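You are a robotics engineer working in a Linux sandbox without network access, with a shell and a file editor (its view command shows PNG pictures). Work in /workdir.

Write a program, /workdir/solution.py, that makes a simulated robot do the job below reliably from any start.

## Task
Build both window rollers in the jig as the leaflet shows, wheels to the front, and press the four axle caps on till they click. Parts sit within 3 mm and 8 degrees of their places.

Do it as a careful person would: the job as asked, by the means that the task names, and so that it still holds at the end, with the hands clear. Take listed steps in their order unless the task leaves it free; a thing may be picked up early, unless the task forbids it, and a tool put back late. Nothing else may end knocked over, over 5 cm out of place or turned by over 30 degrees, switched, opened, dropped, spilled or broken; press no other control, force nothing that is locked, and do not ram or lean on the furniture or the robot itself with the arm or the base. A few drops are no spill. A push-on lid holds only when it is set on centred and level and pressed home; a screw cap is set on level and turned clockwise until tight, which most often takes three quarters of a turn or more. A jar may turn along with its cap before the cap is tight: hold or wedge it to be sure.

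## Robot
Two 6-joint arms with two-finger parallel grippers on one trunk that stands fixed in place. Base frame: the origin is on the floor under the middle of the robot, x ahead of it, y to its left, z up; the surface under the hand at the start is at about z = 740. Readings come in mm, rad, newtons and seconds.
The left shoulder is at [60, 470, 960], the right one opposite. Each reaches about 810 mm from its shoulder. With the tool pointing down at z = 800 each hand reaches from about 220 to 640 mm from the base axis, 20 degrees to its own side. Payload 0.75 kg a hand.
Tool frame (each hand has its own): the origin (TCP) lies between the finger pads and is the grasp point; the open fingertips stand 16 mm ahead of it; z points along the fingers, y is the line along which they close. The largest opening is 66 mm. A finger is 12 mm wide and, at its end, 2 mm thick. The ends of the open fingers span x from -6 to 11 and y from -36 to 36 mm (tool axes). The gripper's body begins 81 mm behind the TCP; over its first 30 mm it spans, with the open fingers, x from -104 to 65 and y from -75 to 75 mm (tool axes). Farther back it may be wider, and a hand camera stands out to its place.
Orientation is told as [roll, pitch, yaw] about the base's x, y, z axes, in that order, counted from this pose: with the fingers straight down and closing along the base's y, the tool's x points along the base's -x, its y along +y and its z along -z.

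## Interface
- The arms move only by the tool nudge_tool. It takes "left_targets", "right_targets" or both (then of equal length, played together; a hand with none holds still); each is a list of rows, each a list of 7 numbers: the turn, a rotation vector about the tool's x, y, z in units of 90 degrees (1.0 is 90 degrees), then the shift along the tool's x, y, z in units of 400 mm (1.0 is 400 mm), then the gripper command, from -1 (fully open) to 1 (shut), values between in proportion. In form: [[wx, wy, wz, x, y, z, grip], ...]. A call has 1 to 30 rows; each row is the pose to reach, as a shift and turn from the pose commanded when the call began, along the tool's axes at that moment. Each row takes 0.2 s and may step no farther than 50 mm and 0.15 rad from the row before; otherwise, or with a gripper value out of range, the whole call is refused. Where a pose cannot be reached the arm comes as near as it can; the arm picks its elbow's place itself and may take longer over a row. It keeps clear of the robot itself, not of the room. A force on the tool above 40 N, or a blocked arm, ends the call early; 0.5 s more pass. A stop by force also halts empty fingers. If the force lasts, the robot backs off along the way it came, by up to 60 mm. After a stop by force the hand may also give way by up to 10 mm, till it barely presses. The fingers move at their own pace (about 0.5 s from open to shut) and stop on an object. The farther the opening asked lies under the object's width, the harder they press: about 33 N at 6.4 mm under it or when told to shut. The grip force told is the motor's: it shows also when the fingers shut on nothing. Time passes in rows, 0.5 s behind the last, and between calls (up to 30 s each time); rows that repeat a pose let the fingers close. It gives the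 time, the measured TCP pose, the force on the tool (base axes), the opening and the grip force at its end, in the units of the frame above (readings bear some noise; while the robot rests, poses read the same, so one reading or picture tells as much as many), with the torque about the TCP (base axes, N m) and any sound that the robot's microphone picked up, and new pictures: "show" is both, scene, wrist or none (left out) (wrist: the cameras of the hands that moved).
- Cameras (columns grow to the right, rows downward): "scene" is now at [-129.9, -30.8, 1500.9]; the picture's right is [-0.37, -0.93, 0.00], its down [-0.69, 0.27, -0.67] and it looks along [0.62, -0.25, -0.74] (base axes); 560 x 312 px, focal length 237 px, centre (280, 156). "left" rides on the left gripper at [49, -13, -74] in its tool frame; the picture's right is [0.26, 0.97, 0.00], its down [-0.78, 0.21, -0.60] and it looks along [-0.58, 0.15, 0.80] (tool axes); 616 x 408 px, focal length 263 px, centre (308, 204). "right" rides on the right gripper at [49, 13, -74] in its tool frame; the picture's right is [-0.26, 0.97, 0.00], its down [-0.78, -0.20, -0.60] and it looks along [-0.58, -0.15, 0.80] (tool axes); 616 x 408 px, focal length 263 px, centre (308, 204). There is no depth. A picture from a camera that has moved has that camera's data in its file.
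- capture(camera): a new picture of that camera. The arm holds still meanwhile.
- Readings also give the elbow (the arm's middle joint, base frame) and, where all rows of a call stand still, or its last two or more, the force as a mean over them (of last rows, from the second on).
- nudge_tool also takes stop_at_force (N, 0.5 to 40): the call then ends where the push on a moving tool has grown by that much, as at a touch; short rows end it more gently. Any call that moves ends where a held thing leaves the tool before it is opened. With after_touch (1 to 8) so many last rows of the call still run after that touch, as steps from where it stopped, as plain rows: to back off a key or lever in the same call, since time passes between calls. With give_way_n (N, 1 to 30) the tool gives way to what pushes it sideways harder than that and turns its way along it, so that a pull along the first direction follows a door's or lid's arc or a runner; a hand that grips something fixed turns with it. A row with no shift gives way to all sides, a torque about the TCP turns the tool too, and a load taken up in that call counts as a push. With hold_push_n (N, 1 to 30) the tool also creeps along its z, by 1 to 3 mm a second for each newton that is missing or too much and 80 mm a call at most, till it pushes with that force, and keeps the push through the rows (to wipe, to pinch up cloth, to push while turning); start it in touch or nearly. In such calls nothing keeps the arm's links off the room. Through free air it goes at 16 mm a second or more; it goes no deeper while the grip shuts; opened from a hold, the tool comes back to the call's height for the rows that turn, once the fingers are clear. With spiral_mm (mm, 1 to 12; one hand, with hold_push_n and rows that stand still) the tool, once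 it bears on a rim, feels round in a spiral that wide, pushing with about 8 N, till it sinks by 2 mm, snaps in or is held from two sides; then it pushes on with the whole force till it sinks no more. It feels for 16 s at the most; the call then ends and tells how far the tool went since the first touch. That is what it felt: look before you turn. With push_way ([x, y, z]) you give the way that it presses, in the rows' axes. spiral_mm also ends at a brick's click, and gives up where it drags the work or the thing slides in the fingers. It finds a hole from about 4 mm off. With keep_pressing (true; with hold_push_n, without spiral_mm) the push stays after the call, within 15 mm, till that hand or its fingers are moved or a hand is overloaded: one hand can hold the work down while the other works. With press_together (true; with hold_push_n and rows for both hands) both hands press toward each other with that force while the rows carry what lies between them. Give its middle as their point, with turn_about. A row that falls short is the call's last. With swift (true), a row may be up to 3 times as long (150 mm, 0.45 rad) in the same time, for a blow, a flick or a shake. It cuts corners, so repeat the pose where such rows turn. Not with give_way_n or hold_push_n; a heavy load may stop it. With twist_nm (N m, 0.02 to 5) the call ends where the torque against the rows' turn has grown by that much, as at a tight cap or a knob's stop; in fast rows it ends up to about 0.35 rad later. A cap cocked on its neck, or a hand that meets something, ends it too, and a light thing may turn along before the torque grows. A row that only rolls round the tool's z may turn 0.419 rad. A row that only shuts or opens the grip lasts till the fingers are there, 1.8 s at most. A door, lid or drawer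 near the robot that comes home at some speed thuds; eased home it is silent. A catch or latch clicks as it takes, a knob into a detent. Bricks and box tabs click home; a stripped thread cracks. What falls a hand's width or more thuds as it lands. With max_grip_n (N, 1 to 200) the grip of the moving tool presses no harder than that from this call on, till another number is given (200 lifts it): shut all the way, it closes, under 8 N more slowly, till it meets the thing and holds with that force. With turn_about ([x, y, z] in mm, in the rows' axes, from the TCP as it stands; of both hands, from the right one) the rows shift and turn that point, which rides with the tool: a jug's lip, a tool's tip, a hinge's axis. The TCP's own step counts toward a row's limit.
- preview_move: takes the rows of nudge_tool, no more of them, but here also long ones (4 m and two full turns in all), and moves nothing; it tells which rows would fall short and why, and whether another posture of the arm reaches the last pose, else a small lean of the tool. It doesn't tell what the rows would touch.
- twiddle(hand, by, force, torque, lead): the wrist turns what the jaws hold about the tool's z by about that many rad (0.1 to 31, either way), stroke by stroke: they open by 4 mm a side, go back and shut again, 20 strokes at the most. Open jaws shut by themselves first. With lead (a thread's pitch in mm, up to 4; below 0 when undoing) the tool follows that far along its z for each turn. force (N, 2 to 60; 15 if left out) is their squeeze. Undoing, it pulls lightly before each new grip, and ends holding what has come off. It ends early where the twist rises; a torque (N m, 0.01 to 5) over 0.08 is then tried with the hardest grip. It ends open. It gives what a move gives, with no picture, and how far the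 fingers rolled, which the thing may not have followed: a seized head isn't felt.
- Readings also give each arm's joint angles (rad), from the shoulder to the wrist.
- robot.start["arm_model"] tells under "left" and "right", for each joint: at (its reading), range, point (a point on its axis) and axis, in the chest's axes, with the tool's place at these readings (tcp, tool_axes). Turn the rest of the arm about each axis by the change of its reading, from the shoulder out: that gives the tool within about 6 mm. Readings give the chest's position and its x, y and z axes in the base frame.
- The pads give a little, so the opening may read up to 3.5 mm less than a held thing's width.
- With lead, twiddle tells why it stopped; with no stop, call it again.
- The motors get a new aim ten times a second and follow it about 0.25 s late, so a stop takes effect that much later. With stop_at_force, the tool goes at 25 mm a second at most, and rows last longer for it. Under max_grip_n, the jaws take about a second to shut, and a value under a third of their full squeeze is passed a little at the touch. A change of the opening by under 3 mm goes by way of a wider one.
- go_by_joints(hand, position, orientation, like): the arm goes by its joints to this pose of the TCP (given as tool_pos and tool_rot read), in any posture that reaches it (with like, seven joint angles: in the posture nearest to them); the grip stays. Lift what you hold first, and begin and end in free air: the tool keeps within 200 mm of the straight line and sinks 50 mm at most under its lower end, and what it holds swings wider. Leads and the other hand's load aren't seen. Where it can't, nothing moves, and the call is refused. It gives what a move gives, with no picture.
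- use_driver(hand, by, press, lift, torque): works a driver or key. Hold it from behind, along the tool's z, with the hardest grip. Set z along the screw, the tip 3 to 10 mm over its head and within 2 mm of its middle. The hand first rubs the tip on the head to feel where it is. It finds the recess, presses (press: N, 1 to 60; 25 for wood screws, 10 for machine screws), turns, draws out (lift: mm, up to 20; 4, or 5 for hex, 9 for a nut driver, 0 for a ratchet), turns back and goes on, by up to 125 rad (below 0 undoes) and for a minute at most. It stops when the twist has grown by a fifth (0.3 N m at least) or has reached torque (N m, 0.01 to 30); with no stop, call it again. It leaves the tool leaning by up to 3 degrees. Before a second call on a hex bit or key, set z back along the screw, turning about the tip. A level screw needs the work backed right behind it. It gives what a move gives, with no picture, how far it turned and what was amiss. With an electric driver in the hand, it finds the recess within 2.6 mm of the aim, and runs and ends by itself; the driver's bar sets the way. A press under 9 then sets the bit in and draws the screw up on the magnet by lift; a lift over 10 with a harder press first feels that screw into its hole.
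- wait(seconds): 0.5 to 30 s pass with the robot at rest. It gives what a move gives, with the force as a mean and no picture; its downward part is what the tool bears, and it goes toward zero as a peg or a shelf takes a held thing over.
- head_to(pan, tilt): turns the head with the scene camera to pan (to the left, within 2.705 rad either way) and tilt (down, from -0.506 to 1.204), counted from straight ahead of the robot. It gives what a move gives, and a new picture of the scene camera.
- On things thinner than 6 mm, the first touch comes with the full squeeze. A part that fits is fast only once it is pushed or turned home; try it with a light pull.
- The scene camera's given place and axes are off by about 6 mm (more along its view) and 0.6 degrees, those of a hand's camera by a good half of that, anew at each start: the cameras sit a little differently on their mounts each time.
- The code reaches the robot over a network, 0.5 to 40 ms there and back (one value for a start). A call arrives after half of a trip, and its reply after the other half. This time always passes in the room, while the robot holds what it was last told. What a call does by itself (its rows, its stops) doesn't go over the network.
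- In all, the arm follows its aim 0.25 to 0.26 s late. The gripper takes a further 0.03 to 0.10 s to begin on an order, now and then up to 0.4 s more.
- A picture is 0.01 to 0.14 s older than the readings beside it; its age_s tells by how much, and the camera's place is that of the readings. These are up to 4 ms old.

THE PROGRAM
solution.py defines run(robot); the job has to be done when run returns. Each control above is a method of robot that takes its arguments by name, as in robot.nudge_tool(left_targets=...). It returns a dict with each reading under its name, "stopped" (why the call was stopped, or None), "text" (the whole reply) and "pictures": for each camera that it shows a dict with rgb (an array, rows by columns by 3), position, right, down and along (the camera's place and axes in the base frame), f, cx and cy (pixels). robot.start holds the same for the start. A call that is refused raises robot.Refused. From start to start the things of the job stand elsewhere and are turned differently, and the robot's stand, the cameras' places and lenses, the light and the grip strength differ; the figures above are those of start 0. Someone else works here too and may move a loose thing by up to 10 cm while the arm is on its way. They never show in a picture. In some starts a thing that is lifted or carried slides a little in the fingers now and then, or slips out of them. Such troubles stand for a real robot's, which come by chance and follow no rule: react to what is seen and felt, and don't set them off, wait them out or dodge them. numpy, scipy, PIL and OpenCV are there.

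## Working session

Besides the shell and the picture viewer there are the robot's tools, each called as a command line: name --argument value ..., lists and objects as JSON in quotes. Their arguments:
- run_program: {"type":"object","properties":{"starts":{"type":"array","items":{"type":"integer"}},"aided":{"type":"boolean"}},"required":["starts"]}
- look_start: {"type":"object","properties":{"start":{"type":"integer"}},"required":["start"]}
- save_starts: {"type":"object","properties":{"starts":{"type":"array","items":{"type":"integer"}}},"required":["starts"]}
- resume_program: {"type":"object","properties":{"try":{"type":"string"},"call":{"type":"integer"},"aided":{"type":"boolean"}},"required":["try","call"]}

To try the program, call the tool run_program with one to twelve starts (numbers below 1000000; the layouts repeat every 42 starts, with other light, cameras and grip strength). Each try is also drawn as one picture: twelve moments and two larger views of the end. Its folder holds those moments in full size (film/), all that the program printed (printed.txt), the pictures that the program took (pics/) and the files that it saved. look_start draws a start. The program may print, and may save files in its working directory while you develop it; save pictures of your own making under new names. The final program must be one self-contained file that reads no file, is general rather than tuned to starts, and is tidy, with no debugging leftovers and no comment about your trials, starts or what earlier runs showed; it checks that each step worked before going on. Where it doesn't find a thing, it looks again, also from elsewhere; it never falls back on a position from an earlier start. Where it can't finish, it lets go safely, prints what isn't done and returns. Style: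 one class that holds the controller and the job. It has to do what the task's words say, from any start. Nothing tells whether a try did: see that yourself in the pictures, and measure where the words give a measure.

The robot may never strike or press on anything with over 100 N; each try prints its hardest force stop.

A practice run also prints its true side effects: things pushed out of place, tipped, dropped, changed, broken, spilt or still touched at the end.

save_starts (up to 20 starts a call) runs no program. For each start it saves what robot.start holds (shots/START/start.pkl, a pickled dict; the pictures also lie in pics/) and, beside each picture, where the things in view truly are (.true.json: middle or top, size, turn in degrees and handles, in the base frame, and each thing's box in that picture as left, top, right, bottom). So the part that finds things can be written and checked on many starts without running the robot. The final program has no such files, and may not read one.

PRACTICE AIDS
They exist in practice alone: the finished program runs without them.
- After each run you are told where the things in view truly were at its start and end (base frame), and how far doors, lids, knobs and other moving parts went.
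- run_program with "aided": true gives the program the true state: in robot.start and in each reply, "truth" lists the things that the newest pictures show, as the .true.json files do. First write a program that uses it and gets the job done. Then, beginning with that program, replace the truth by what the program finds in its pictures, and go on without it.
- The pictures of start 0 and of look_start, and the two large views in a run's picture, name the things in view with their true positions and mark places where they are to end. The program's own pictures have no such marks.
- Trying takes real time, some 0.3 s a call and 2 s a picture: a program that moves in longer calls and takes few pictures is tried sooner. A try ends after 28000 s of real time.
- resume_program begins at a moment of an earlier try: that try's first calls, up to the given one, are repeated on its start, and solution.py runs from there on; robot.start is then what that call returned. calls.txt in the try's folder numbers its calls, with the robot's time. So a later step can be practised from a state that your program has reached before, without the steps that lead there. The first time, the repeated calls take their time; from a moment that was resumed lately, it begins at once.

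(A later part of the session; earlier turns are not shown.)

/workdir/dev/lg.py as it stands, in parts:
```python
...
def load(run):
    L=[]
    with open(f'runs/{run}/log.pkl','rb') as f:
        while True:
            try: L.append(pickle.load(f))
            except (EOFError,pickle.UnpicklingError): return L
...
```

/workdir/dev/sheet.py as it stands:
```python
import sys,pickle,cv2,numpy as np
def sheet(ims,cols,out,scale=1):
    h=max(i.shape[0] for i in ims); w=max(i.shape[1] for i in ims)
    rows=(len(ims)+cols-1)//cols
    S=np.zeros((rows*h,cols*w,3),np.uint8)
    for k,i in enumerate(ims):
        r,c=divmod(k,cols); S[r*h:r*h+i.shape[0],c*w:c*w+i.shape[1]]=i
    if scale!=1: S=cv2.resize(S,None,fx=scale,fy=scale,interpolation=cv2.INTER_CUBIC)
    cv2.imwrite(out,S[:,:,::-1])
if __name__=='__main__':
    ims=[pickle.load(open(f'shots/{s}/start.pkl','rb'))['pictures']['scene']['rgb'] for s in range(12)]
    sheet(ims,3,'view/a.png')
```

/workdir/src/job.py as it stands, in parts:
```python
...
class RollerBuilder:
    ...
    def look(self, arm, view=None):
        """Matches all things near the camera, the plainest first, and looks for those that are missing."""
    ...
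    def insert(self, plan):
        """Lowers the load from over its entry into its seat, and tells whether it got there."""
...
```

```bash
cd /workdir && cat src/shapes.py src/find.py src/plan.py
```

```text
def new_shape():
    return SimpleNamespace(boxes=[], posts=[], lines=[], rings=[], tubes=[])


def add_box(shape, x, y, z, edges='tbv'):
    """A box with those of its top, bottom and vertical edges that show in pictures."""
    x, y = sorted(x), sorted(y)
    shape.boxes.append(list(zip(x, y, z)))
    corners = [(x[0], y[0]), (x[1], y[0]), (x[1], y[1]), (x[0], y[1])]
    for a, b in zip(corners, corners[1:] + corners[:1]):
        ends = {'t': ((*a, z[1]), (*b, z[1])), 'b': ((*a, z[0]), (*b, z[0])), 'v': ((*a, z[0]), (*a, z[1]))}
        shape.lines += [ends[edge] for edge in edges]


def add_post(shape, x, y, radius, z, edges='tv'):
    shape.posts.append((x, y, radius, *z))
    shape.rings += [(x, y, radius, z[edge == 't']) for edge in edges if edge in 'tb']
    if 'v' in edges:
        shape.tubes.append((x, y, radius, *z))


def jig_shape():
    shape, top = new_shape(), 16.0
    add_box(shape, (-66.6, 66.6), (-84, 84), (0, top), 'tv')
    for row in (-34, 34):
        for side in (-1, 1):
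            shape.rings += [(np.sign(row) * 57.8, side * 75.8, 3.7, top + 0.6)] * 4  # The screws stand out most.
            add_box(shape, (row + side * 16.8, row + side * 21.5), (-50, 50), (top, top + 3.8), '')
            add_box(shape, (row - 15, row + 15), (side * 57.7, side * 64.5), (top, top + 7.8), 't')
            shape.lines += [((row + side * x, -50, top + z), (row + side * x, 50, top + z))
                            for x, z in ((15.5, 0), (16.8, 3.8), (21.5, 3.8), (21.5, 0))]
            shape.lines += [((row - 15, side * y, top), (row + 15, side * y, top)) for y in (56.5, 64.5)]
    return sampled(shape)


def housing_shape():
    shape, floor, top = new_shape(), 4.5, 14.7
    add_box(shape, (-48, 48), (-15, 15), (0, floor), '')
    add_box(shape, (-48, 48), (10.5, 15), (0, top), '')
    shape.lines += [((-x, y, z), (x, y, z)) for x, y, z in (
        (56, -15, 0), (56, 15, 0), (48, -15, floor), (48, 10.5, floor), (48, 10.5, top), (48, 15, top))]
    for side in (-1, 1):
        add_box(shape, (side * 48, side * 56), (-15, 15), (0, top), 'tv')
        shape.lines += [((side * x, -15, z), (side * x, 15, z)) for x, z in ((56, 0), (48, floor))]
        for x, y, radius, tip, height in ((31, -7, 3, 2, 26), (6.5, -3.2, 1.95, 1.15, 12.9)):
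            add_post(shape, side * x, y, radius, (floor, height - 1.1), 'v')
            add_post(shape, side * x, y, tip, (height - 1.1, height), 't')
    return sampled(shape)


def wheel_shape():
    shape = new_shape()
    add_post(shape, 0, 0, 14.95, (0, 9.3), 'tb')
    shape.rings += [(0, 0, 6.8, 9.3), (0, 0, 3.3, 9.3)]
    return sampled(shape)


def spacer_shape():
    shape = new_shape()
    add_box(shape, (-12.5, 12.5), (-10.47, 10.47), (0, 9.4))
    shape.rings += [(x, 0, 2.3, 9.4) for x in (-6.5, 6.5)]
    return sampled(shape)


def plate_shape():
    shape = new_shape()
    add_box(shape, (-56, 56), (-15, 15), (0, 2.5), 't')
    add_box(shape, (-11.9, 11.9), (2.45, 5.6), (2.5, 17.6))
    shape.rings += [(x, -7, 3.4, 2.5) for x in (-31, 31)]
    return sampled(shape)


def cap_shape():
    shape = new_shape()
    add_post(shape, 0, 0, 6.85, (0, 9.9), 'tbv')
    add_post(shape, 0, 0, 5, (9.9, 12.1), 't')
    return sampled(shape)


def finger_shape(width):
    """The edges by which both fingers stand out in their own camera, in tool axes."""
    shape = new_shape()
    for side in (-1, 1):
        tip = np.array([[8.42, 2.0, 16.2], [-1.33, 0, 16.2], [8.42, 0, 16.2]]) + [0, width / 2, 0]
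        lines = [(tip[0], tip[0] + [6.97, 14.55, -34]), (tip[1], tip[1] + [-14.83, 4.03, -42]), (tip[1], tip[2])]
        shape.lines += list(np.array(lines) * [1, side, 1])
    return sampled(shape)


def sampled(shape):
    """Adds points along the shape's edges, a millimetre apart, with their directions and strand numbers."""
    points, tangents = [], []
    for a, b in np.array(shape.lines, float):
        length = np.linalg.norm(b - a)
        count = max(1, int(length))
        points.append(a + np.outer((np.arange(count) + 0.5) / count, b - a))
        tangents.append(np.tile((b - a) / length, (count, 1)))
    for x, y, radius, z in shape.rings:
        angle = np.linspace(0, 2 * np.pi, int(2 * np.pi * radius), endpoint=False)
        points.append(np.c_[x + radius * np.cos(angle), y + radius * np.sin(angle), 0 * angle + z])
        tangents.append(np.c_[-np.sin(angle), np.cos(angle), 0 * angle])
    shape.strands = np.repeat(np.arange(len(points)), [len(strand) for strand in points])
    shape.points, shape.tangents = np.vstack(points), np.vstack(tangents)
    shape.boxes = np.array(shape.boxes, float).reshape(-1, 2, 3)
    shape.radius = np.hypot(*shape.points[:, :2].T).max()
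    shape.height = shape.points[:, 2].max()
    return shape


SHAPES = {'jig': jig_shape(), 'housing': housing_shape(), 'wheel': wheel_shape(), 'spacer': spacer_shape(),
          'plate': plate_shape(), 'cap': cap_shape()}


def ramp(value, low, high):
    return np.clip((value - low) / (high - low), 0, 1)


def tint(kind, light, red, yellow):
    """How much a colour, told as its difference from the bench's wood, looks like that of a kind of part."""
    grey = ramp(-yellow, 0.06, 0.14) * ramp(-red, -0.1, 0.04)
    return {'housing': grey, 'wheel': grey * ramp(light, 0.0, 0.2), 'spacer': ramp(red, 0.15, 0.35),
            'cap': np.maximum(grey * ramp(-light, -0.35, -0.15), ramp(-light, 0.4, 0.7)),
            'plate': np.maximum(ramp(yellow, 0.04, 0.14) * ramp(-red, -0.1, -0.04), ramp(light, 0.2, 0.4))}[kind]


def stencil(shape, yaw, cell):
    """A filter that sets a shape's footprint against the ground around it."""
    size = int((shape.radius + 10) / cell)
    grid = np.moveaxis(np.mgrid[-size:size + 1, -size:size + 1], 0, -1) * cell @ about(2, yaw)[:2, :2]
    half = np.abs(shape.points[:, :2]).max(0)
    outside = (np.abs(grid) - half).max(-1) if len(shape.boxes) else np.linalg.norm(grid, axis=-1) - shape.radius
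    inner, outer = outside < -1, (outside > 3) & (outside < 9)
    return (inner / inner.sum() - outer / outer.sum()).astype(np.float32)


def patches(view, pixels, usable, kind, cell, yaws):
    """Cells of a grid on the bench, with a yaw each, where the colours suggest a part; the likeliest first."""
    colour = cv2.GaussianBlur(np.log(view.rgb.astype(np.float32) + 8), (0, 0), 0.6)
    colour = cv2.remap(colour, pixels.astype(np.float32), None, cv2.INTER_LINEAR, borderMode=cv2.BORDER_REPLICATE)
    channels = colour.mean(2), colour[..., 0] - colour[..., 1], colour[..., 1] - colour[..., 2]
    likeness = (usable * tint(kind, *(c - np.median(c[usable]) for c in channels))).astype(np.float32)
    answers = np.array([cv2.filter2D(likeness, -1, stencil(SHAPES[kind], yaw, cell)) for yaw in yaws])
    best, gap, found = answers.max(0) * usable, int(max(12, SHAPES[kind].radius / 3) / cell), []
    while len(found) < 8 and best.max() > 0.3:
        row, column = np.unravel_index(best.argmax(), best.shape)
        found.append(((row, column), yaws[answers[:, row, column].argmax()]))
        best[max(row - gap, 0):row + gap, max(column - gap, 0):column + gap] = 0
    return found


def bench_shape():
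    """What stands tall around the jig, in its axes: the leaning leaflets and the kit of the next work place."""
    shape = new_shape()
    for z in range(0, 290, 6):
        for y in ((-300, 218), (400, 850)):
            add_box(shape, (98 + 0.36 * z, 260), y, (z, z + 6))
    for x, y in ((-45, 358), (-97, 443), (30, 426)):
        add_post(shape, x, y, 30, (0, 127))
    add_box(shape, (-225, -145), (412, 450), (0, 142))
    add_box(shape, (-240, 96), (470, 850), (0, 60))
    return sampled(shape)


def grips(x, y, low, touch, azimuths, width, opening, cost=0.0, ahead=0.0, leans=(5, 15, 25, 33, 39, 43, 46)):
    """Ways to pinch a part at (x, y): the fingertips' middle at the height touch, their corners not under low."""
    ways = []
    for azimuth in np.radians(azimuths):
        for lean in np.radians(leans):
            rot, past = leaning(azimuth, lean), ahead * np.sin(lean) * np.array([np.cos(azimuth), np.sin(azimuth)])
            middle = np.r_[past + (x, y), max(touch, low + 4.9 * np.sin(lean))]
            ways.append(SimpleNamespace(pose=frame(rot, middle - rot @ TIP), width=width, opening=opening,
                                        cost=cost + (lean - 0.4) ** 2 + 0.5 * ramp(lean, 0.68, 0.8)))
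    return ways


TIP, HEEL = np.array([3.55, 0.0, 16.2]), np.array([-0.5, 0.0, 16.2])
BENCH, BENCH_AREA = bench_shape(), ((-242, 245), (-293, 410))
KINDS = {
    'housing': SimpleNamespace(
        on='jig', seats=[flat(x, 0, 16, -np.pi / 2) for x in (34, -34)], entry=7.8, home=2.2, release=0, turns=1,
        grips=grips(0, 12.75, 6.6, 9, (0, 180), 4.5, 13)
        + [grip for x in (-31, 31) for grip in grips(x, -7, 13, 17, range(0, 360, 20), 6, 16, 1.2, 3, (15, 27, 36, 43))]),
    'wheel': SimpleNamespace(
        on='housing', seats=[flat(x, -7, 4.5) for x in (-31, 31)], entry=21.5, home=18.3, release=13, turns=24,
        grips=grips(0, 0, 1.8, 4.3, [0], 29.6, 40, ahead=2)),
    'spacer': SimpleNamespace(
        on='housing', seats=[flat(0, -3.2, 4.5)], entry=8.4, home=7.1, release=6.8, turns=2,
        grips=grips(0, 0, 5.3, 0, [0], 20.8, 31, ahead=4) + grips(0, 0, 5.3, 0, [90], 24.6, 35, ahead=4)
        + [grip for skew, cost in ((0, 1.5), (5, 1.6), (10, 3))
           for grip in grips(0, 0, 4.2, 0, np.unique(np.add.outer((50, 130), (-skew, skew))), 32, 42, cost, 6 + skew / 6)]),
    'plate': SimpleNamespace(
        on='housing', seats=[flat(0, 0, 14.7)], entry=11.3, home=3.5, release=0, turns=1,
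        grips=grips(0, 4, 6.5, 9, (0, 180), 3.1, 14) + grips(0, 4, 7, 11, (90, 270), 24, 35, 0.5, 2)
        + grips(0, 4, 7, 11, (78, 102, 258, 282), 24, 35, 1.0, 3)
        + grips(0, 4, 7, 11, (69, 111, 249, 291), 23.5, 35, 2.0, 4)),
    'cap': SimpleNamespace(
        on='housing', seats=[flat(x, -7, 17.2) for x in (-31, 31)], entry=8.8, home=0, release=0, turns=24,
        grips=grips(0, 0, 3, 5.5, [0], 13.9, 25, ahead=2)),
}


def tip_height(tool):
    return apply(tool, TIP[None])[0, 2] - TABLE


def finger_points(opening):
    """Points all over both fingers, in tool axes."""
    low, high = finger_corners(0)[:2].reshape(2, 2, 4, 3).transpose(1, 0, 2, 3)
    cuts = [low[0] + share * (high[0] - low[0]) for share in (0, 0.08, 0.17, 0.28, 0.4, 0.6, 0.8, 1)] + [high[1]]
    points = np.concatenate([np.concatenate([cut, (cut + cut[[1, 3, 0, 2]]) / 2]) for cut in cuts])
    points = points + np.multiply.outer(opening, [[0, 0.5, 0]])
    return np.concatenate([points, points * [1, -1, 1]], -2)


def body_points(hand, q, tool):
    """Points on the gripper's rail, bracket, camera and wrist, and under the forearm."""
    own = [(x, y, z) for x, z in ((-25, -81), (25, -81), (-35, -111)) for y in np.linspace(-75, 75, 9)]
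    own += [(x, y, z) for x, z in ((-104, -97), (-85, -94), (-65, -90), (65, -68), (80, -110)) for y in (-28, 0, 28)]
    own += [(x, y, z) for x, y in ((-38, 0), (38, 0), (0, -38), (0, 38)) for z in (-140, -170, -200, -230)]
    _, points, axes = forward(hand, q)
    forearm = [points[..., 3, :] + share * (points[..., 2, :] - points[..., 3, :]) + side * axes[..., 1, :] - 40 * UP
               for share in (0, 0.1, 0.2, 0.35) for side in (-25, 0, 25)]
    return np.concatenate([apply(tool, np.array(own, float)), np.stack(forearm, -2)], -2)


def relief(placed):
    """Maps of the height over the bench, with everything widened by 1, by 4 and by 11 mm."""
    heights, pieces = np.zeros((1000, 1800), np.float32), []
    heights[:190] = 100
    for shape, pose in placed:
        pieces += [apply(pose, np.stack(np.meshgrid(*box.T), -1).reshape(-1, 3)) for box in shape.boxes]
        pieces += [apply(pose, np.array([(x + radius * np.cos(a), y + radius * np.sin(a), z)
                                         for a in np.arange(16) * np.pi / 8 for z in ends]))
                   for x, y, radius, *ends in shape.posts]
    for piece in sorted(pieces, key=lambda piece: piece[:, 2].max()):
        outline = cv2.convexHull((piece[:, 1::-1] + (900, 0)).round().astype(np.int32))
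        cv2.fillConvexPoly(heights, outline, piece[:, 2].max() - TABLE)
    return [cv2.dilate(heights, cv2.getStructuringElement(cv2.MORPH_ELLIPSE, (size, size))) for size in (3, 9, 23)]


def clearance(heights, points):
    """How far the lowest of each set of points stays above a height map."""
    return (points[..., 2] - TABLE - lookup(heights, points[..., 1::-1] + (900, 0))).min(-1)


def awkwardness(q):
    """A cost for a posture, which grows toward the joints' limits and is endless beyond them."""
    within = ((q > (-2.6, -1.6, 0.43, -1.9, 0.28, -2.92)) & (q < (2.6, 1.2, 2.7, 1.9, 2.08, 2.92))).all(-1)
    cost = 3.5 * ramp(q[..., 1], 1.05, 1.2) ** 3 + ramp(-q[..., 4], -0.6, -0.28) ** 2 + 0.4 * q[..., 3] ** 2
    return np.where(within, cost + ramp(np.abs(q[..., 5]), 2.6, 2.92) + ramp(q[..., 4], 1.8, 2.08), np.inf)


def overlaps(thing, other):
    """Whether the other thing stands so near that both cannot be where they seem."""
    reach = thing.shape.points[:, :2].max(0) + other.shape.points[:, :2].max(0).min() - 2
    place = np.abs((np.linalg.inv(thing.pose) @ other.pose)[:3, 3])
    return np.linalg.norm(place[:2] / reach, 2 if not len(thing.shape.boxes) else 4) < 1 and place[2] < 3


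def doubt_on_bench(view, kind, doubt):
    """The spread (camera axes) of a thing that stands level and whose place is known to so many millimetres."""
    shape, axes = SHAPES[kind], np.kron(np.eye(2), view.back[:3, :3])
    turning = 1.3 * doubt / shape.radius if len(shape.boxes) else 0.001
    return axes @ np.diag([doubt, doubt, 0.7 * doubt, 0.01, 0.01, turning]) ** 2 @ axes.T


def best_way_round(view, kind, pose, doubt):
    """The best fit of a part that stands on the bench near this pose (camera axes), whichever way round."""
    turns = KINDS[kind].turns
    fits = [match(view, SHAPES[kind], pose @ flat(0, 0, 0, yaw), doubt_on_bench(view, kind, doubt))
            for yaw in (0, np.pi / turns)[:1 + (turns <= 2)]]
    return max(filter(None, fits), key=lambda fit: fit.score, default=None)
```

```bash
cd /workdir && cat src/kin.py src/vision.py
```

```text
import re
from types import SimpleNamespace

import numpy as np
import cv2
from scipy.spatial.transform import Rotation

TABLE = 740.0
HANDS = ('left', 'right')
SHOULDER = {'left': np.array([60.0, 470.0, 960.0]), 'right': np.array([60.0, -470.0, 960.0])}
SENSE = {'left': np.array([-1, 1, 1, -1, 1, -1]), 'right': np.ones(6)}
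UPPER, BEND, FORE, HAND = np.hypot(59.55, 300.0), np.arctan2(59.55, 300.0), 300.0, 199.75
DOWN, UP = np.diag([-1.0, 1.0, -1.0]), np.array([0.0, 0.0, 1.0])


def about(axis, angle):
    angle = np.asarray(angle, float)
    i, j = (axis + 1) % 3, (axis + 2) % 3
    rot = np.zeros(angle.shape + (3, 3))
    rot[..., axis, axis] = 1
    rot[..., i, i] = rot[..., j, j] = np.cos(angle)
    rot[..., j, i] = np.sin(angle)
    rot[..., i, j] = -np.sin(angle)
    return rot


def frame(rot, pos):
    rot, pos = np.asarray(rot, float), np.asarray(pos, float)
    out = np.zeros(np.broadcast_shapes(rot.shape[:-2], pos.shape[:-1]) + (4, 4))
    out[..., :3, :3], out[..., :3, 3], out[..., 3, 3] = rot, pos, 1
    return out


def turn(vector):
    return cv2.Rodrigues(np.asarray(vector, float))[0]


def turn_of(rot):
    return Rotation.from_matrix(rot).as_rotvec()


def apply(pose, points):
    return points @ np.swapaxes(pose[..., :3, :3], -1, -2) + pose[..., None, :3, 3]


def shifted(pose, twist):
    """The pose moved and turned about its own origin, along the axes it is given in."""
    return frame(turn(twist[3:]) @ pose[..., :3, :3], pose[..., :3, 3] + twist[:3])


def twist_between(pose, goal):
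    return np.r_[goal[:3, 3] - pose[:3, 3], turn_of(goal[:3, :3] @ pose[:3, :3].T)]


def raised(pose, height):
    return frame(pose[..., :3, :3], pose[..., :3, 3] + np.multiply.outer(height, UP))


def flat(x, y, z, yaw=0.0):
    return frame(about(2, yaw), np.stack(np.broadcast_arrays(x, y, z), -1))


def lever(arm):
    """What a shift and turn at one point come to at another point, that far away."""
    return np.block([[np.eye(3), np.cross(arm, np.eye(3))], [np.zeros((3, 3)), np.eye(3)]])


def yaw_of(pose):
    return np.arctan2(pose[1, 0] - pose[0, 1], pose[0, 0] + pose[1, 1])


def forward(hand, q):
    """Tool pose and, for each joint, a point on its axis and the axis."""
    q = np.moveaxis(q, -1, 0)
    yaw = about(2, q[0])
    arm = yaw @ about(1, q[1] + q[2])
    rolled = arm @ about(2, q[3])
    rot = rolled @ about(1, q[4]) @ about(2, q[5])
    elbow = SHOULDER[hand] + UPPER * (yaw @ about(1, q[1] + BEND))[..., 2]
    wrist = elbow + FORE * arm[..., 2]
    points = np.stack(np.broadcast_arrays(SHOULDER[hand], SHOULDER[hand], elbow, wrist, wrist, wrist), -2)
    axes = np.stack([yaw[..., 2], yaw[..., 1], yaw[..., 1], arm[..., 2], rolled[..., 1], rot[..., 2]], -2)
    return frame(rot, wrist + HAND * rot[..., 2]), points, axes


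def jacobian(hand, q, point):
    """How each joint shifts and turns a point that rides with the tool."""
    _, points, axes = forward(hand, q)
    return np.vstack([np.cross(axes, point - points).T, axes.T])


def inverse(hand, pose):
    """Joint angles (elbow up, wrist bent forward) of one or many poses; NaN where too far."""
    wrist = pose[..., :3, 3] - HAND * pose[..., :3, 2] - SHOULDER[hand]
    cosine = ((wrist ** 2).sum(-1) - UPPER ** 2 - FORE ** 2) / (2 * UPPER * FORE)
    fold = np.arccos(np.where(np.abs(cosine) <= 1, cosine, np.nan))
    yaw = np.arctan2(wrist[..., 1], wrist[..., 0])
    pitch = (np.arctan2(np.hypot(wrist[..., 0], wrist[..., 1]), wrist[..., 2])
             - np.arctan2(FORE * np.sin(fold), UPPER + FORE * np.cos(fold)))
    rest = np.swapaxes(about(2, yaw) @ about(1, pitch + fold), -1, -2) @ pose[..., :3, :3]
    return np.stack([yaw, pitch - BEND, fold + BEND, np.arctan2(rest[..., 1, 2], rest[..., 0, 2]),
                     np.arccos(np.clip(rest[..., 2, 2], -1, 1)),
                     np.arctan2(rest[..., 2, 1], -rest[..., 2, 0])], -1)


def leaning(azimuth, lean):
    """Tool axes with the fingers leaning toward the azimuth and the camera on their upper side."""
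    return about(2, azimuth) @ about(1, -np.asarray(lean)) @ np.diag([1.0, -1.0, -1.0])


def read_pose(reply, hand):
    return frame(Rotation.from_euler('xyz', reply[hand + '_tool_rot']).as_matrix() @ DOWN, reply[hand + '_tool_pos'])


def read_joints(reply, hand):
    """The coarse joint readings, sharpened by the reading of the tool's pose."""
    q = np.delete(reply[hand + '_joint angles'], 2) * SENSE[hand]
    pose, grain = forward(hand, q)[0], np.repeat([0.08, 0.0004], 3)
    slopes = jacobian(hand, q, pose[:3, 3]) / grain[:, None]
    gap = twist_between(pose, read_pose(reply, hand)) / grain
    return q + np.linalg.solve(slopes.T @ slopes + np.eye(6) / 0.0006 ** 2, slopes.T @ gap)


def friction_lag(hand, q):
    """How far each joint rests from its aim after it has turned forward, and after it has turned back."""
    tool, points, axes = forward(hand, q)
    shoulder, elbow, wrist = points[..., 1, :], points[..., 2, :], points[..., 3, :]
    weights = [(7.8, (shoulder + elbow) / 2), (7.4, (elbow + wrist) / 2), (8.3, 0.55 * wrist + 0.45 * tool[..., :3, 3])]
    load = [sum(weight * (np.cross(UP, middle - points[..., joint, :]) * axes[..., joint, :]).sum(-1)
                for weight, middle in weights[joint - 1:]) / 1000 for joint in (1, 2, 3)]
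    load = np.stack([0 * load[0], *load, 0 * load[0], 0 * load[0]], -1)
    return ((load * [0, 0.85, 0, 9, 0, 0] + [-1.9, -0.65, 1, -2.7, -3.4, -4.2]) / 1000,
            (load * [0, 4.26, 5.04, 9, 0, 0] + [1.9, 2.77, -2.8, 2.7, 4.1, 4.2]) / 1000)


def outline(shape, eye):
    """Edge points, their directions and strand numbers, with the sides of round parts as seen from the eye."""
    points, tangents, strands = [shape.points], [shape.tangents], [shape.strands]
    for x, y, radius, low, high in shape.tubes:
        way = eye[:2] - (x, y)
        spread = np.arccos(min(1.0, radius / max(np.hypot(*way), 1e-6)))
        z = np.linspace(low + 0.5, high - 0.5, max(2, round((high - low) / 3) * 3))
        for angle in np.arctan2(way[1], way[0]) + np.array([spread, -spread]):
            points.append(np.c_[0 * z + x + radius * np.cos(angle), 0 * z + y + radius * np.sin(angle), z])
            tangents.append(np.tile([0.0, 0.0, 1.0], (len(z), 1)))
            strands.append(np.full(len(z), strands[-1][-1] + 1))
    return np.vstack(points), np.vstack(tangents), np.concatenate(strands)


def covered(shape, eye, points, grow):
    """Which points lie behind the shape, grown by so much, when seen from the eye."""
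    rays = points - eye
    rays[np.abs(rays) < 1e-9] = 1e-9
    a, b = (shape.boxes[:, :1] - grow - eye) / rays, (shape.boxes[:, 1:] + grow - eye) / rays
    enter, leave = np.minimum(a, b).max(2), np.maximum(a, b).min(2)
    hidden = ((enter < leave) & (enter < 1) & (leave > 0)).any(0)
    for x, y, radius, low, high in shape.posts:
        way = eye[:2] - (x, y)
        square, middle = (rays[:, :2] ** 2).sum(1), rays[:, :2] @ way
        root = np.sqrt(np.maximum(middle ** 2 - square * (way @ way - (radius + grow) ** 2), 0))
        a, b = (low - grow - eye[2]) / rays[:, 2], (high + grow - eye[2]) / rays[:, 2]
        enter = np.maximum((-middle - root) / square, np.minimum(a, b))
        leave = np.minimum((-middle + root) / square, np.maximum(a, b))
        hidden |= (enter < leave) & (enter < 1) & (leave > 0)
    return hidden


def prepare(picture):
    """A picture with what the matching needs: its smoothed light and a coarse and a fine field of edge directions."""
    log = np.log(picture['rgb'].astype(np.float32) + 20)
    view = SimpleNamespace(rgb=picture['rgb'], f=picture['f'], light=cv2.GaussianBlur(np.exp(log), (0, 0), 0.5), fields=[],
                           centre=np.array([picture['cx'], picture['cy']]) - 0.5, size=np.array(log.shape[1::-1]))
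    for blur, floor in ((1.4, 0.018), (0.7, 0.035)):
        smooth = cv2.GaussianBlur(log, (0, 0), blur)
        slope = (cv2.Scharr(smooth, -1, 1, 0) + 1j * cv2.Scharr(smooth, -1, 0, 1)) / 32
        view.fields.append((slope ** 2).sum(2) / ((np.abs(slope) ** 2).sum(2) + floor ** 2))
    return view


def project(view, points):
    return view.f * points[..., :2] / np.maximum(points[..., 2:], 1.0) + view.centre


def pixel_slopes(view, points, origin):
    """How the pixels of points (camera axes) move with a shift and a turn about the origin."""
    lens = np.zeros((len(points), 2, 3))
    lens[:, 0, 0] = lens[:, 1, 1] = 1
    lens[:, :, 2] = -points[:, :2] / points[:, 2:]
    lens *= (view.f / points[:, 2])[:, None, None]
    return np.concatenate([lens, np.cross((points - origin)[:, None], lens)], 2)


def lookup(image, pixels):
    column = np.clip(pixels[..., 0] + 0.5, 0, image.shape[1] - 1).astype(int)
    return image[np.clip(pixels[..., 1] + 0.5, 0, image.shape[0] - 1).astype(int), column]


def visible_edges(view, shape, pose, others=(), gap=2.0, masked=True):
    """The edges that a shape at this pose (camera axes) would show, about gap pixels apart."""
    eye = -pose[:3, :3].T @ pose[:3, 3]
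    own, tangents, strands = outline(shape, eye)
    points, tangents = apply(pose, own), tangents @ pose[:3, :3].T
    pixels = project(view, points)
    along = project(view, points + 0.1 * tangents) - pixels
    length = np.linalg.norm(along, axis=1) + 1e-9
    keep = np.diff(np.floor(np.cumsum(np.minimum(10 * length / gap, 1))), prepend=0) > 0
    keep &= (points[:, 2] > 20) & (length * points[:, 2] > 0.025 * view.f)
    keep[keep] = ~covered(shape, eye, own[keep], -0.12)
    total = keep.sum()
    if masked:
        keep &= (pixels > 3).all(1) & (pixels < view.size - 4).all(1) & ~lookup(view.mask, pixels)
    for other, place in others:
        back = np.linalg.inv(place)
        keep[keep] = ~covered(other, back[:3, 3], apply(back, points[keep]), -0.12)
    return SimpleNamespace(points=points[keep], tangents=tangents[keep], pixels=pixels[keep], strands=strands[keep],
                           normals=along[keep, ::-1] * [-1, 1] / length[keep, None], count=keep.sum(),
                           share=keep.sum() / max(total, 1), gap=gap)


def merged(sets, origin):
    """One see-through shape made of several sets of visible edges."""
    shape = new_shape()
    shape.boxes = np.zeros((0, 2, 3))
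    shape.points = np.vstack([edges.points for edges in sets]) - origin
    shape.tangents = np.vstack([edges.tangents for edges in sets])
    shape.strands = np.concatenate([edges.strands + 100 * k for k, edges in enumerate(sets)])
    return shape


def agreement(field, edges, shifts=np.zeros((1, 2))):
    """How well the picture's edges run along the model's, from 0 to 1, at each shift; long ones count less a pixel."""
    weights = np.maximum(np.bincount(edges.strands)[edges.strands] * edges.gap, 30) ** -0.5
    wanted = weights * (edges.normals[:, 0] - 1j * edges.normals[:, 1]) ** 2
    return (lookup(field, edges.pixels + shifts[:, None]) @ wanted).real / max(weights.sum(), 1e-9)


def nearest_edges(view, edges, reach):
    """For each model point the distance along its normal to an edge in the picture, and that edge's strength."""
    steps = np.arange(-reach - 1, reach + 1.01, 0.25)
    spots = (edges.pixels[:, None] + edges.normals[:, None] * steps[:, None]).astype(np.float32)
    profile = cv2.remap(view.light, spots, None, cv2.INTER_CUBIC, borderMode=cv2.BORDER_REPLICATE)
    slope, steps = (profile[:, 4:] - profile[:, :-4]) / profile.mean(1, keepdims=True), steps[2:-2]
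    pooled, count = slope.copy(), np.ones(len(slope))
    same = (np.diff(edges.strands) == 0) & (np.linalg.norm(np.diff(edges.pixels, axis=0), axis=1) < 8)
    pooled[1:] += slope[:-1] * same[:, None, None]
    pooled[:-1] += slope[1:] * same[:, None, None]
    count[1:] += same
    count[:-1] += same
    strength = np.linalg.norm(pooled, axis=2) / count[:, None]
    before, at, after = strength[:, :-2], strength[:, 1:-1], strength[:, 2:]
    peaks = np.where((at >= after) & (at > before), at, 0)
    best = np.arange(len(at)), (np.sqrt(peaks) * np.exp(-(steps[1:-1] / reach) ** 2)).argmax(1)
    fine = 0.125 * (before - after)[best] / np.minimum((before - 2 * at + after)[best], -1e-6)
    return steps[1:-1][best[1]] + np.clip(fine, -0.25, 0.25), peaks[best]


def refine(view, shape, pose, spread, twist, others=(), masked=True):
    """Draws the shape onto the picture's edges; pose and spread are what was expected (camera axes)."""
    weight = np.linalg.inv(spread)
    for reach in (4, 3, 2, 1.5, 1.5):
        place = shifted(pose, twist)
        edges = visible_edges(view, shape, place, others, masked=masked)
        if edges.count < 12:
            return None
        gaps, strength = nearest_edges(view, edges, reach)
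        slopes = np.einsum('ni,nij->nj', edges.normals, pixel_slopes(view, edges.points, place[:3, 3]))
        base = np.clip((strength - 0.015) / 0.1, 0, 1) * 12 / np.sqrt(len(gaps)) / 0.3 ** 2 / 4
        step = np.zeros(6)
        for scale in (0.6, 0.4, 0.3):
            trust = base / (1 + ((gaps - slopes @ step) / (scale * reach)) ** 2)
            gained = slopes.T @ (slopes * trust[:, None])
            step = np.linalg.solve(gained + weight, slopes.T @ (trust * gaps) - weight @ twist)
        twist = twist + step
    edges = visible_edges(view, shape, shifted(pose, twist), others, masked=masked)
    return SimpleNamespace(twist=twist, pose=shifted(pose, twist), spread=np.linalg.inv(gained + weight), edges=edges,
                           score=agreement(view.fields[1], edges)[0], surprise=np.sqrt(twist @ weight @ twist))


def match(view, shape, pose, spread, others=(), masked=True, tries=2):
    """Searches for a shape wherever the spread of its pose lets it be, and returns the best fit."""
    edges = visible_edges(view, shape, pose, others, 4.0, masked)
    if edges.count < 8 or edges.share < 0.2:
        return None
    slopes = pixel_slopes(view, edges.points, pose[:3, 3])
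    mean = slopes.mean(0)
    cloud = mean @ spread @ mean.T + 0.5 * np.eye(2)
    reach = min(3.2 * np.sqrt(np.linalg.eigvalsh(cloud)[1]), 130)
    shifts = np.mgrid[-reach:reach:2, -reach:reach:2].reshape(2, -1).T
    odds = np.einsum('ni,ij,nj->n', shifts, np.linalg.inv(cloud), shifts)
    shifts, odds = shifts[odds < 11], odds[odds < 11]
    steer = spread @ mean.T @ np.linalg.inv(cloud)
    root = np.linalg.cholesky(spread - steer @ mean @ spread + 1e-12 * np.eye(6))
    bends = np.einsum('ni,nij->nj', edges.normals, slopes - mean) @ root / np.sqrt(len(slopes))
    _, sizes, modes = np.linalg.svd(bends, full_matrices=False)
    counts = [min(int(2.5 * size / 1.5), most) for size, most in zip(sizes, (6, 2))]
    found = []
    for a in range(-counts[0], counts[0] + 1):
        for b in range(-counts[1], counts[1] + 1):
            amount = np.array([a, b]) * 2.5 / (np.array(counts) + 0.5)
            twist = root @ (amount @ modes[:2])
            trial = visible_edges(view, shape, shifted(pose, twist), others, max(4.0, len(slopes) / 30), masked)
            scores = agreement(view.fields[0], trial, shifts) - 0.004 * (odds + amount @ amount)
            best = np.argsort(-scores)[:40]
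            near = (shifts[best, None] + np.mgrid[-1:2, -1:2].reshape(2, -1).T).reshape(-1, 2)
            scores = np.repeat(scores[best], 9) + 2 * agreement(view.fields[1], trial, near)
            found.append((scores.max(), twist + steer @ near[scores.argmax()]))
    found.sort(key=lambda item: -item[0])
    fits = [refine(view, shape, pose, spread, twist, others, masked) for _, twist in found[:tries]]
    return max(filter(None, fits), key=lambda fit: fit.score, default=None)


def bias(shape, pose):
    """The spread by which blur and light falsify a fit, however many edges it has: most along the line of sight."""
    spread = np.diag(np.repeat([0.12, 0.001 + 0.2 / shape.radius], 3) ** 2)
    sight = pose[:3, 3] * (0.005 + np.linalg.norm(pose[:3, 3]) / 1000 / shape.radius)
    spread[:3, :3] += np.outer(sight, sight)
    return spread


def finger_corners(width):
    """Corners of two convex pieces of each finger, in tool axes."""
    tip = [(-1.4, 0, 16.2), (8.5, 0, 16.2), (-1.4, 2, 16.2), (8.5, 2, 16.2)]
    waist = [(-16.3, 3.4, -26), (17.3, 3.4, -26), (-16.3, 20, -26), (17.3, 20, -26)]
    root = [(-27, 2.5, -56), (27, 2.5, -56), (-27, 26, -56), (27, 26, -56)]
    pieces = np.array([tip + waist, waist + root]) + [0, width / 2, 0]
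    return np.concatenate([pieces, pieces * [1, -1, 1]])


def finger_mask(view, mount, width):
    mask = np.zeros(view.rgb.shape[:2], np.uint8)
    for piece in finger_corners(width):
        pixels = project(view, apply(np.linalg.inv(mount), piece))
        cv2.fillConvexPoly(mask, cv2.convexHull(np.clip(pixels, -4000, 4000).round().astype(np.int32)), 1)
    return cv2.dilate(mask, np.ones((5, 5))) > 0
```

```bash
cd /workdir && cat dev/hooks.py dev/logw.py dev/long.py dev/drop.py dev/lg.py dev/vw.py dev/tr.sh dev/ed.py
```

```text
import sys as _sys, time as _time
_T = open('trace.txt', 'w'); _D = [0]; _N = [0]; _LOG = [None]
np.set_printoptions(suppress=True, precision=2, linewidth=200)


def _say(*a):
    print('%4d' % _N[0], ' ' * _D[0] + ' '.join(map(str, a)), file=_T, flush=True)


def _wrap(name, before=None, after=None):
    f = getattr(RollerBuilder, name, None)
    if f is None: return
    def g(s, *a, **k):
        if before: before(s, *a, **k)
        _D[0] += 1
        try: r = f(s, *a, **k)
        except Mishap as e:
            if not hasattr(e, 'said'): _say('MISHAP', name, e); e.said = 1
            raise
        finally: _D[0] -= 1
        if after: after(s, r, *a, **k)
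        return r
    setattr(RollerBuilder, name, g)


def _p(pose): return np.r_[pose[:3, 3], np.degrees(yaw_of(pose))].round(1)
def _call(s, r, name, **k):
    _N[0] += 1
    for l in s.reading['text'].split('\n'):
        if not l.startswith(('left', 'right', 'clock', 'chest', 'head', 'stops so')) and l.strip() and 'picture' not in l[:30]: _say('TEXT', l[:160])
def _sight(s, fit, arm, view, thing, start=None):
    if fit: view.__dict__.setdefault('fits', []).append((thing.kind, bool(thing.holder), fit.good, fit.score, fit.edges.share, fit.surprise, fit.pose, fit.twist, fit.edges.pixels.astype(np.float32)))
def _look(s, r, arm, view=None):
    fits = r.__dict__.pop('fits', [])
    _say('look', arm.name[0], *['%s%s%s%.2f/%.1f/%.0f' % (k[:2], '*' * h, '=' if g else '!', sc, sh, su) for k, h, g, sc, sh, su, *_ in fits if h or not g or k in ('jig', 'housing', 'fingers')], 'n', len(s.things))
    if arm.load: _say(' held', arm.load.pose[:3, 3], 'tilt', np.degrees(turn_of((s.tool(arm) @ arm.load.pose)[:3, :3] @ about(2, -yaw_of(s.tool(arm) @ arm.load.pose)))[:2]), 'w', s.reading[arm.name + '_grip_width'])
    s.robot._put('look', {}, dict(n=_N[0], hand=arm.name, fits=fits, back=r.back, mount=s.mount(arm), error=arm.error, tool=s.tool(arm), width=s.reading[arm.name + '_grip_width'],
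                                  things=[(t.kind, t.holder and t.holder.name, t.pose, bool(t.seat)) for t in s.things]))
def _plan(s, p, kind, *a):
    gi = [g is p.grip for g in KINDS[kind].grips].index(True)
    _say('PLAN', kind, p.arm.name, 'grip w%.0f az%.0f lean%.0f' % (p.grip.width, np.degrees(np.arctan2(p.grip.pose[1, 2], p.grip.pose[0, 2])), np.degrees(np.arccos(-p.grip.pose[2, 2]))), 'cost %.1f' % p.cost, _p(p.part.pose), '->', _p(p.goal), 'seat' if p.seat else 'HOP', 'clock', s.reading['clock'], 'cpu %.0f' % _time.process_time())
def _slide0(s, arm, *a, **k): s._q0 = s.joints(arm); s._a0 = arm.aim
def _slide(s, r, arm, point, goal, wrist=None, *a, **k):
    q = s.joints(arm)
    _say('slide', 'err', (apply(s.tool(arm), point[None])[0] - goal), 'z %.1f' % (goal[2] - TABLE), 'dq', (1000 * (q - s._q0)).round().astype(int), 'da', (1000 * (arm.aim - s._a0)).round().astype(int), 'lag', (1000 * (q - arm.aim)).round().astype(int))
_wrap('locate', lambda s, arm, *a: setattr(s, '_v0', s.spread[arm.slot.start, arm.slot.start]), lambda s, r, arm, *a: (r is None or s.spread[arm.slot.start, arm.slot.start] > s._v0) and _say('LOCATE', 'lost' if r is None else 'doubt'))
_wrap('call', None, _call); _wrap('sight', None, _sight); _wrap('look', None, _look); _wrap('plan', None, _plan); _wrap('slide', _slide0, _slide)
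_wrap('survey', None, lambda s, r: [_say('thing', t.kind, _p(t.pose)) for t in s.things] + [_say(a.name, np.degrees(a.error[:6]), a.error[6:9], a.error[15:18]) for a in s.arms])
_wrap('set_opening', None, lambda s, r, arm, o: _say('open', o, r))
_wrap('lower', None, lambda s, r, plan, h, *a, **k: _say('lower to %.1f got %.1f' % (h, r), s.reading[plan.arm.name + '_contact_force']))
_wrap('fly', None, lambda s, r, arm, goal, *a, **k: _say('fly', arm.name, goal, 'err', (1000 * (s.joints(arm) - goal)).round().astype(int)))
_wrap('press', lambda s, *a, **k: _say('press'), lambda s, r, *a, **k: _say('pressed', r))
_wrap('glide', None, lambda s, r, arm, aims, *a, **k: len(aims) == 1 and _say('glide', s.tool(arm)[:3, 3], s.reading[arm.name + '_contact_force'], (1000 * (s.joints(arm) - arm.aim)).round().astype(int)))
_wrap('sits', lambda s, arm, view, part: _say('SEAT', part.kind, twist_between(s.seated_pose(part), part.pose) * [1, 1, 1, 57, 57, 57], '%.2f' % part.score), lambda s, r, *a: r or _say('UNSEATED'))
for _n in ('pick', 'place', 'align', 'search', 'free_hand', 'release', 'confirm', 'insert', 'tamp'): _wrap(_n, lambda s, *a, _n=_n, **k: _say(_n))
_wrap('find_jig', None, lambda s, r, view, *a: _say('JIG', r and (round(r.score, 2), _p(np.linalg.inv(view.back) @ r.pose))))
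_wrap('survey', None, lambda s, r: s.robot._put('survey', {}, dict(things=[(t.kind, t.pose) for t in s.things])))


import pickle as _pickle, time as _time


class _Logged:
    def __init__(s, robot):
        s._r = robot; s.start = robot.start; s.Refused = robot.Refused
        s._f = open('log.pkl', 'wb'); s._t = _time.time(); s._put('start', {}, robot.start)
    def _put(s, name, k, o):
        o = dict(o)
        if o.get('pictures'):
            o['pictures'] = {c: {**p, 'rgb': cv2.imencode('.png', p['rgb'])[1]} for c, p in o['pictures'].items()}
        o['real'] = _time.time() - s._t; o['cpu'] = _time.process_time()
        _pickle.dump((name, k, o), s._f); s._f.flush()
    def __getattr__(s, name):
        def call(**k):
            o = getattr(s._r, name)(**k); s._put(name, k, o); return o
        return call


_run = run


def run(robot):
    import signal, faulthandler
    limit = globals().get('_LIMIT', 1500)
    def late(*a): raise SystemError('watchdog')
    try:
        signal.signal(signal.SIGALRM, late); signal.alarm(limit)
    except ValueError: pass
    faulthandler.dump_traceback_later(limit + 30, exit=True, file=open('hang.txt', 'w'))
    _run(_Logged(robot))
    signal.alarm(0); faulthandler.cancel_dump_traceback_later()

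_LIMIT = 4500

import os as _os
_rng = np.random.default_rng(_os.getpid())
_place = RollerBuilder.place


def _drop_place(self, plan):
    arm, part = plan.arm, plan.part
    if not plan.seat or getattr(plan.seat, 'dropped', False) or _rng.random() < {'housing': 0.55, 'wheel': 0.5, 'spacer': 0.2, 'plate': 0.2, 'cap': 0.1}[part.kind]:
        return _place(self, plan)
    plan.seat.dropped = True
    self.rise(arm, CARRY)
    high = raised(plan.put, min(CARRY, CARRY + 8 - tip_height(plan.put)))
    mode = _rng.integers(3)
    if mode == 0: high[:2, 3] += _rng.normal(0, 25, 2); high[2, 3] += 5
    q = self.joints_for(arm, high)
    self.fly(arm, q if np.isfinite(awkwardness(q)) else self.joints_for(arm, raised(plan.put, 50)))
    if mode == 2:
        self.look_holding(arm)
        self.poise(arm, self.goal_of(plan), KINDS[part.kind].entry + 11, part.pose[:3, 3])
    at = self.tool(arm) @ part.pose
    arm.opening = plan.grip.width + 12
    self.drive(arm, [arm.aim] * 8)
    arm.load = None; self.forget(part)
    self.rise(arm, CARRY + 12); self.set_opening(arm, WIDE)
    _say('DROP', part.kind, mode, _p(at), 'seat', _p(plan.goal))
    seen = {}
    for d, off in ((180, (0, 0, 0)), (110, (0, 0, 0)), (240, (-70, 0, 0))):
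        view = self.look_at(arm, np.r_[at[:2, 3], TABLE + 15] + off, d)
        if view:
            self.look(arm, view)
            truth = self.reading.get('truth') or []
            self.robot._put('drop', {}, dict(n=_N[0], kind=part.kind, truth=truth, at=at))
    self.lost = getattr(self, 'lost', []) + [part.kind] * bool(self.missing(part.kind))
    _say('DROPPED', 'missing' if part.kind in self.lost else 'found', self.lost)
    self.seats_done = getattr(self, 'seats_done', [])


RollerBuilder.place = _drop_place
RollerBuilder.missing = lambda self, kind: sum(t.kind == kind for t in self.things) + getattr(self, 'lost', []).count(kind) < (4 if kind in ('wheel', 'cap') else 2)


def _fill(self, kind):
    facts, self.mishaps = KINDS[kind], 0
    seats = [SimpleNamespace(on=thing, pose=pose) for thing in self.things if thing.kind == facts.on for pose in facts.seats]
    for attempt in range(2 * len(seats) + 2):
        if seats and self.mishaps < 3 and any(t.kind == kind and self.is_loose(t) for t in self.things):
            self.attempt(self.move_part, kind, seats)
        seats = [seat for seat in seats if not any(thing.seat is seat for thing in self.things)]
    return 0


RollerBuilder.fill = _fill
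RollerBuilder.tamp = lambda self, cap: None
import pickle,cv2,numpy as np,glob,os
np.set_printoptions(suppress=True,precision=3,linewidth=170)
def load(run):
    L=[]
    with open(f'runs/{run}/log.pkl','rb') as f:
        while True:
            try: L.append(pickle.load(f))
            except (EOFError,pickle.UnpicklingError): return L
def dec(p):
    if p['rgb'].ndim<3: p={**p,'rgb':cv2.imdecode(p['rgb'],1)}
    return p
def crop(im,x0,y0,x1,y1,k=4,gamma=1):
    c=im[y0:y1,x0:x1]
    if gamma!=1: c=(255*(c/255.)**gamma).astype(np.uint8)
    return cv2.resize(c,None,fx=k,fy=k,interpolation=cv2.INTER_CUBIC)
from sheet import sheet
"""vw.py run n n n ... [-f full] [-r raw]: logged looks with their fits"""
import sys; sys.path.insert(0,'dev')
from lg import *
args=[a for a in sys.argv[2:] if not a.startswith('-')]; opt=[a for a in sys.argv if a.startswith('-')]
L=load(sys.argv[1]); ims=[]; pic=None; done=set()
box=(0,0,616,408,1) if '-f' in opt else (208,90,408,240,3) if '-z' in opt else (158,60,458,270,2)
for o in opt:
    if o.startswith('-b'): box=tuple(map(int,o[2:].split(',')))
for i,(name,k,o) in enumerate(L):
    if o.get('pictures'): pic=o['pictures']
    if name=='look' and str(o['n']) in args and not (i+1<len(L) and L[i+1][0]=='look'):
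        x0,y0,x1,y1,z=box
        im=crop(dec(pic[o['hand']])['rgb'],x0,y0,x1,y1,z,.75).copy()
        if '-r' not in opt:
          for kind,held,good,score,share,sur,pose,tw,px in o['fits']:
            u=((px-[x0,y0]+.5)*z-.5).round().astype(int); ok=(u>=0).all(1)&(u<im.shape[1::-1]).all(1)
            if kind=='fingers': continue
            im[u[ok,1],u[ok,0]]=(255,0,0) if not good else (0,255,255) if held else (0,255,0)
        cv2.putText(im,str(o['n']),(4,14),0,.5,(255,255,0)); ims.append(im)
c=2 if len(ims)<5 or '-f' in opt else 3
while len(ims)%c: ims.append(0*ims[0])
cv2.imwrite('view/v.png',np.vstack([np.hstack(ims[i:i+c]) for i in range(0,len(ims),c)])[...,::-1])
#!/bin/bash
awk -v a=$2 -v b=$3 '$1>=a && $1<=b' /workdir/runs/$1/trace.txt | grep -v "${4:-glide}" | grep -v 'confirm$' | uniq | cut -c1-${5:-170}
class Ed:
    def __init__(s,p): s.p='/workdir/src/'+p; s.s=open(s.p).read()
    def rep(s,a,b):
        assert s.s.count(a)==1,(s.s.count(a),a)
        s.s=s.s.replace(a,b); return s
    def between(s,a,b,new):
        i=s.s.index(a); j=s.s.index(b,i); s.s=s.s[:i]+new+s.s[j:]; return s
    def save(s): open(s.p,'w').write(s.s)
```

```bash
cd /workdir && cat > dev/drops.py <<'E'
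import sys; sys.path.insert(0,'dev')
from lg import *
KIND={'roller housing':'housing','gold cover plate':'plate','red spacer':'spacer','nylon wheel':'wheel','black axle cap':'cap'}
ALL=pickle.load(open('dev/all.pkl','rb')); out=[]
for run in sorted(glob.glob('runs/019*')):
    L=load(run[5:]); s=int(run.split('start')[1]); jig=np.array(ALL[s%42][0]); known=[]; cur=None; before=[]
    for name,k,o in L:
        if o.get('pictures') and name!='start': pic=o
        if name=='look': look=o
        if name=='nudge_tool':
            rows=np.array(k.get('left_targets') or k.get('right_targets'))
            if len(rows)==8 and np.abs(rows[:,:6]).max()<1e-6: before=list(known)
        if name=='drop':
            if cur is None or not np.array_equal(cur['at'],o['at']):
                cur=dict(run=run[5:],kind=o['kind'],at=o['at'],views=[],before=before,jig=jig,cand=[]); out.append(cur)
            cur['views'].append((pic['pictures'][look['hand']],look,o['truth']))
            cur['cand']+=[t for t in o['truth'] if KIND.get(t['name'])==o['kind'] and all(n!=t['name'] or np.linalg.norm(np.array(t['centre'])-c)>2.5 for n,c in cur['before'])]
        elif o.get('truth'):
            known+=[(t['name'],np.array(t['centre'])) for t in o.get('truth') or []]
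for d in out:
    c=sorted(d['cand'],key=lambda t:np.linalg.norm(np.array(t['centre'][:2])-d['at'][:2,3])); d['truth']=c[0] if c else None
pickle.dump(out,open('tmp/drops.pkl','wb'))
for kind in KIND.values():
    print(kind,' | '.join('%d:h%.0f %s'%(i,d['at'][2,3]-740,'?' if not d['truth'] else '(%d,%d) z%d-%d t%d'%(*(d['truth']['centre'][:2]-d['jig']),*(np.array(d['truth']['foot_top_z'])-740),d['truth'].get('tilt',0))) for i,d in enumerate(out) if d['kind']==kind))
print(out[0]['truth'])
E
python3 dev/drops.py
```

```text
housing 0:h60 (86,27) z-8-28 t156 | 5:h65 (47,2) z16-53 t7 | 16:h65 (-33,-3) z16-50 t4 | 26:h64 (33,-5) z16-50 t4 | 35:h54 (35,11) z16-51 t5 | 39:h28 (-34,-3) z16-50 t4 | 40:h34 (-34,0) z16-42 t0
plate 2:h68 (-111,-25) z0-18 t0 | 7:h54 (-29,-1) z31-60 t26 | 12:h50 (-10,-4) z16-50 t49 | 18:h67 (-32,282) z0-18 t0 | 23:h50 (-28,0) z31-60 t26 | 28:h70 (-29,4) z31-62 t31 | 33:h68 (81,-31) z0-33 t39 | 37:h63 (-6,-1) z16-49 t39
spacer 1:h73 (-86,1) z0-10 t0 | 11:h23 (-185,105) z4-14 t0 | 17:h67 (65,297) z0-10 t180 | 21:h71 (-101,-34) z0-10 t180 | 22:h77 (80,18) z0-25 t90 | 31:h69 (32,0) z20-30 t0 | 32:h37 (-51,-1) z20-42 t94
wheel 6:h69 (-27,-31) z16-55 t122 | 9:h71 (-182,-809) z-745--705 t90 | 10:h75 (-156,-52) z0-10 t0 | 27:h69 (-37,-36) z21-58 t78 | 30:h51 (2,-15) z16-30 t9 | 36:h74 (-88,-51) z0-9 t0
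cap 3:h69 (6,-8) z16-30 t89 | 4:h73 (-84,95) z0-12 t180 | 8:h53 (-40,-31) z35-48 t0 | 13:h72 (-222,118) z0-12 t0 | 14:h51 (-42,31) z35-48 t0 | 15:h74 (-196,79) z0-12 t180 | 19:h72 (238,243) z0-12 t180 | 20:h37 (32,271) z19-37 t20 | 24:h52 (15,-3) z19-33 t175 | 25:h53 (38,-30) z28-46 t90 | 29:h53 (-42,30) z35-48 t0 | 34:h74 (44,151) z-2-15 t90 | 38:h55 (-40,-31) z35-48 t0
{'name': 'roller housing', 'centre': [571.0, 73.0, 750.0], 'size': [112.0, 30.0, 26.0], 'yaw': -90.0, 'tilt': 156, 'foot_top_z': [732.0, 768.0]}
```

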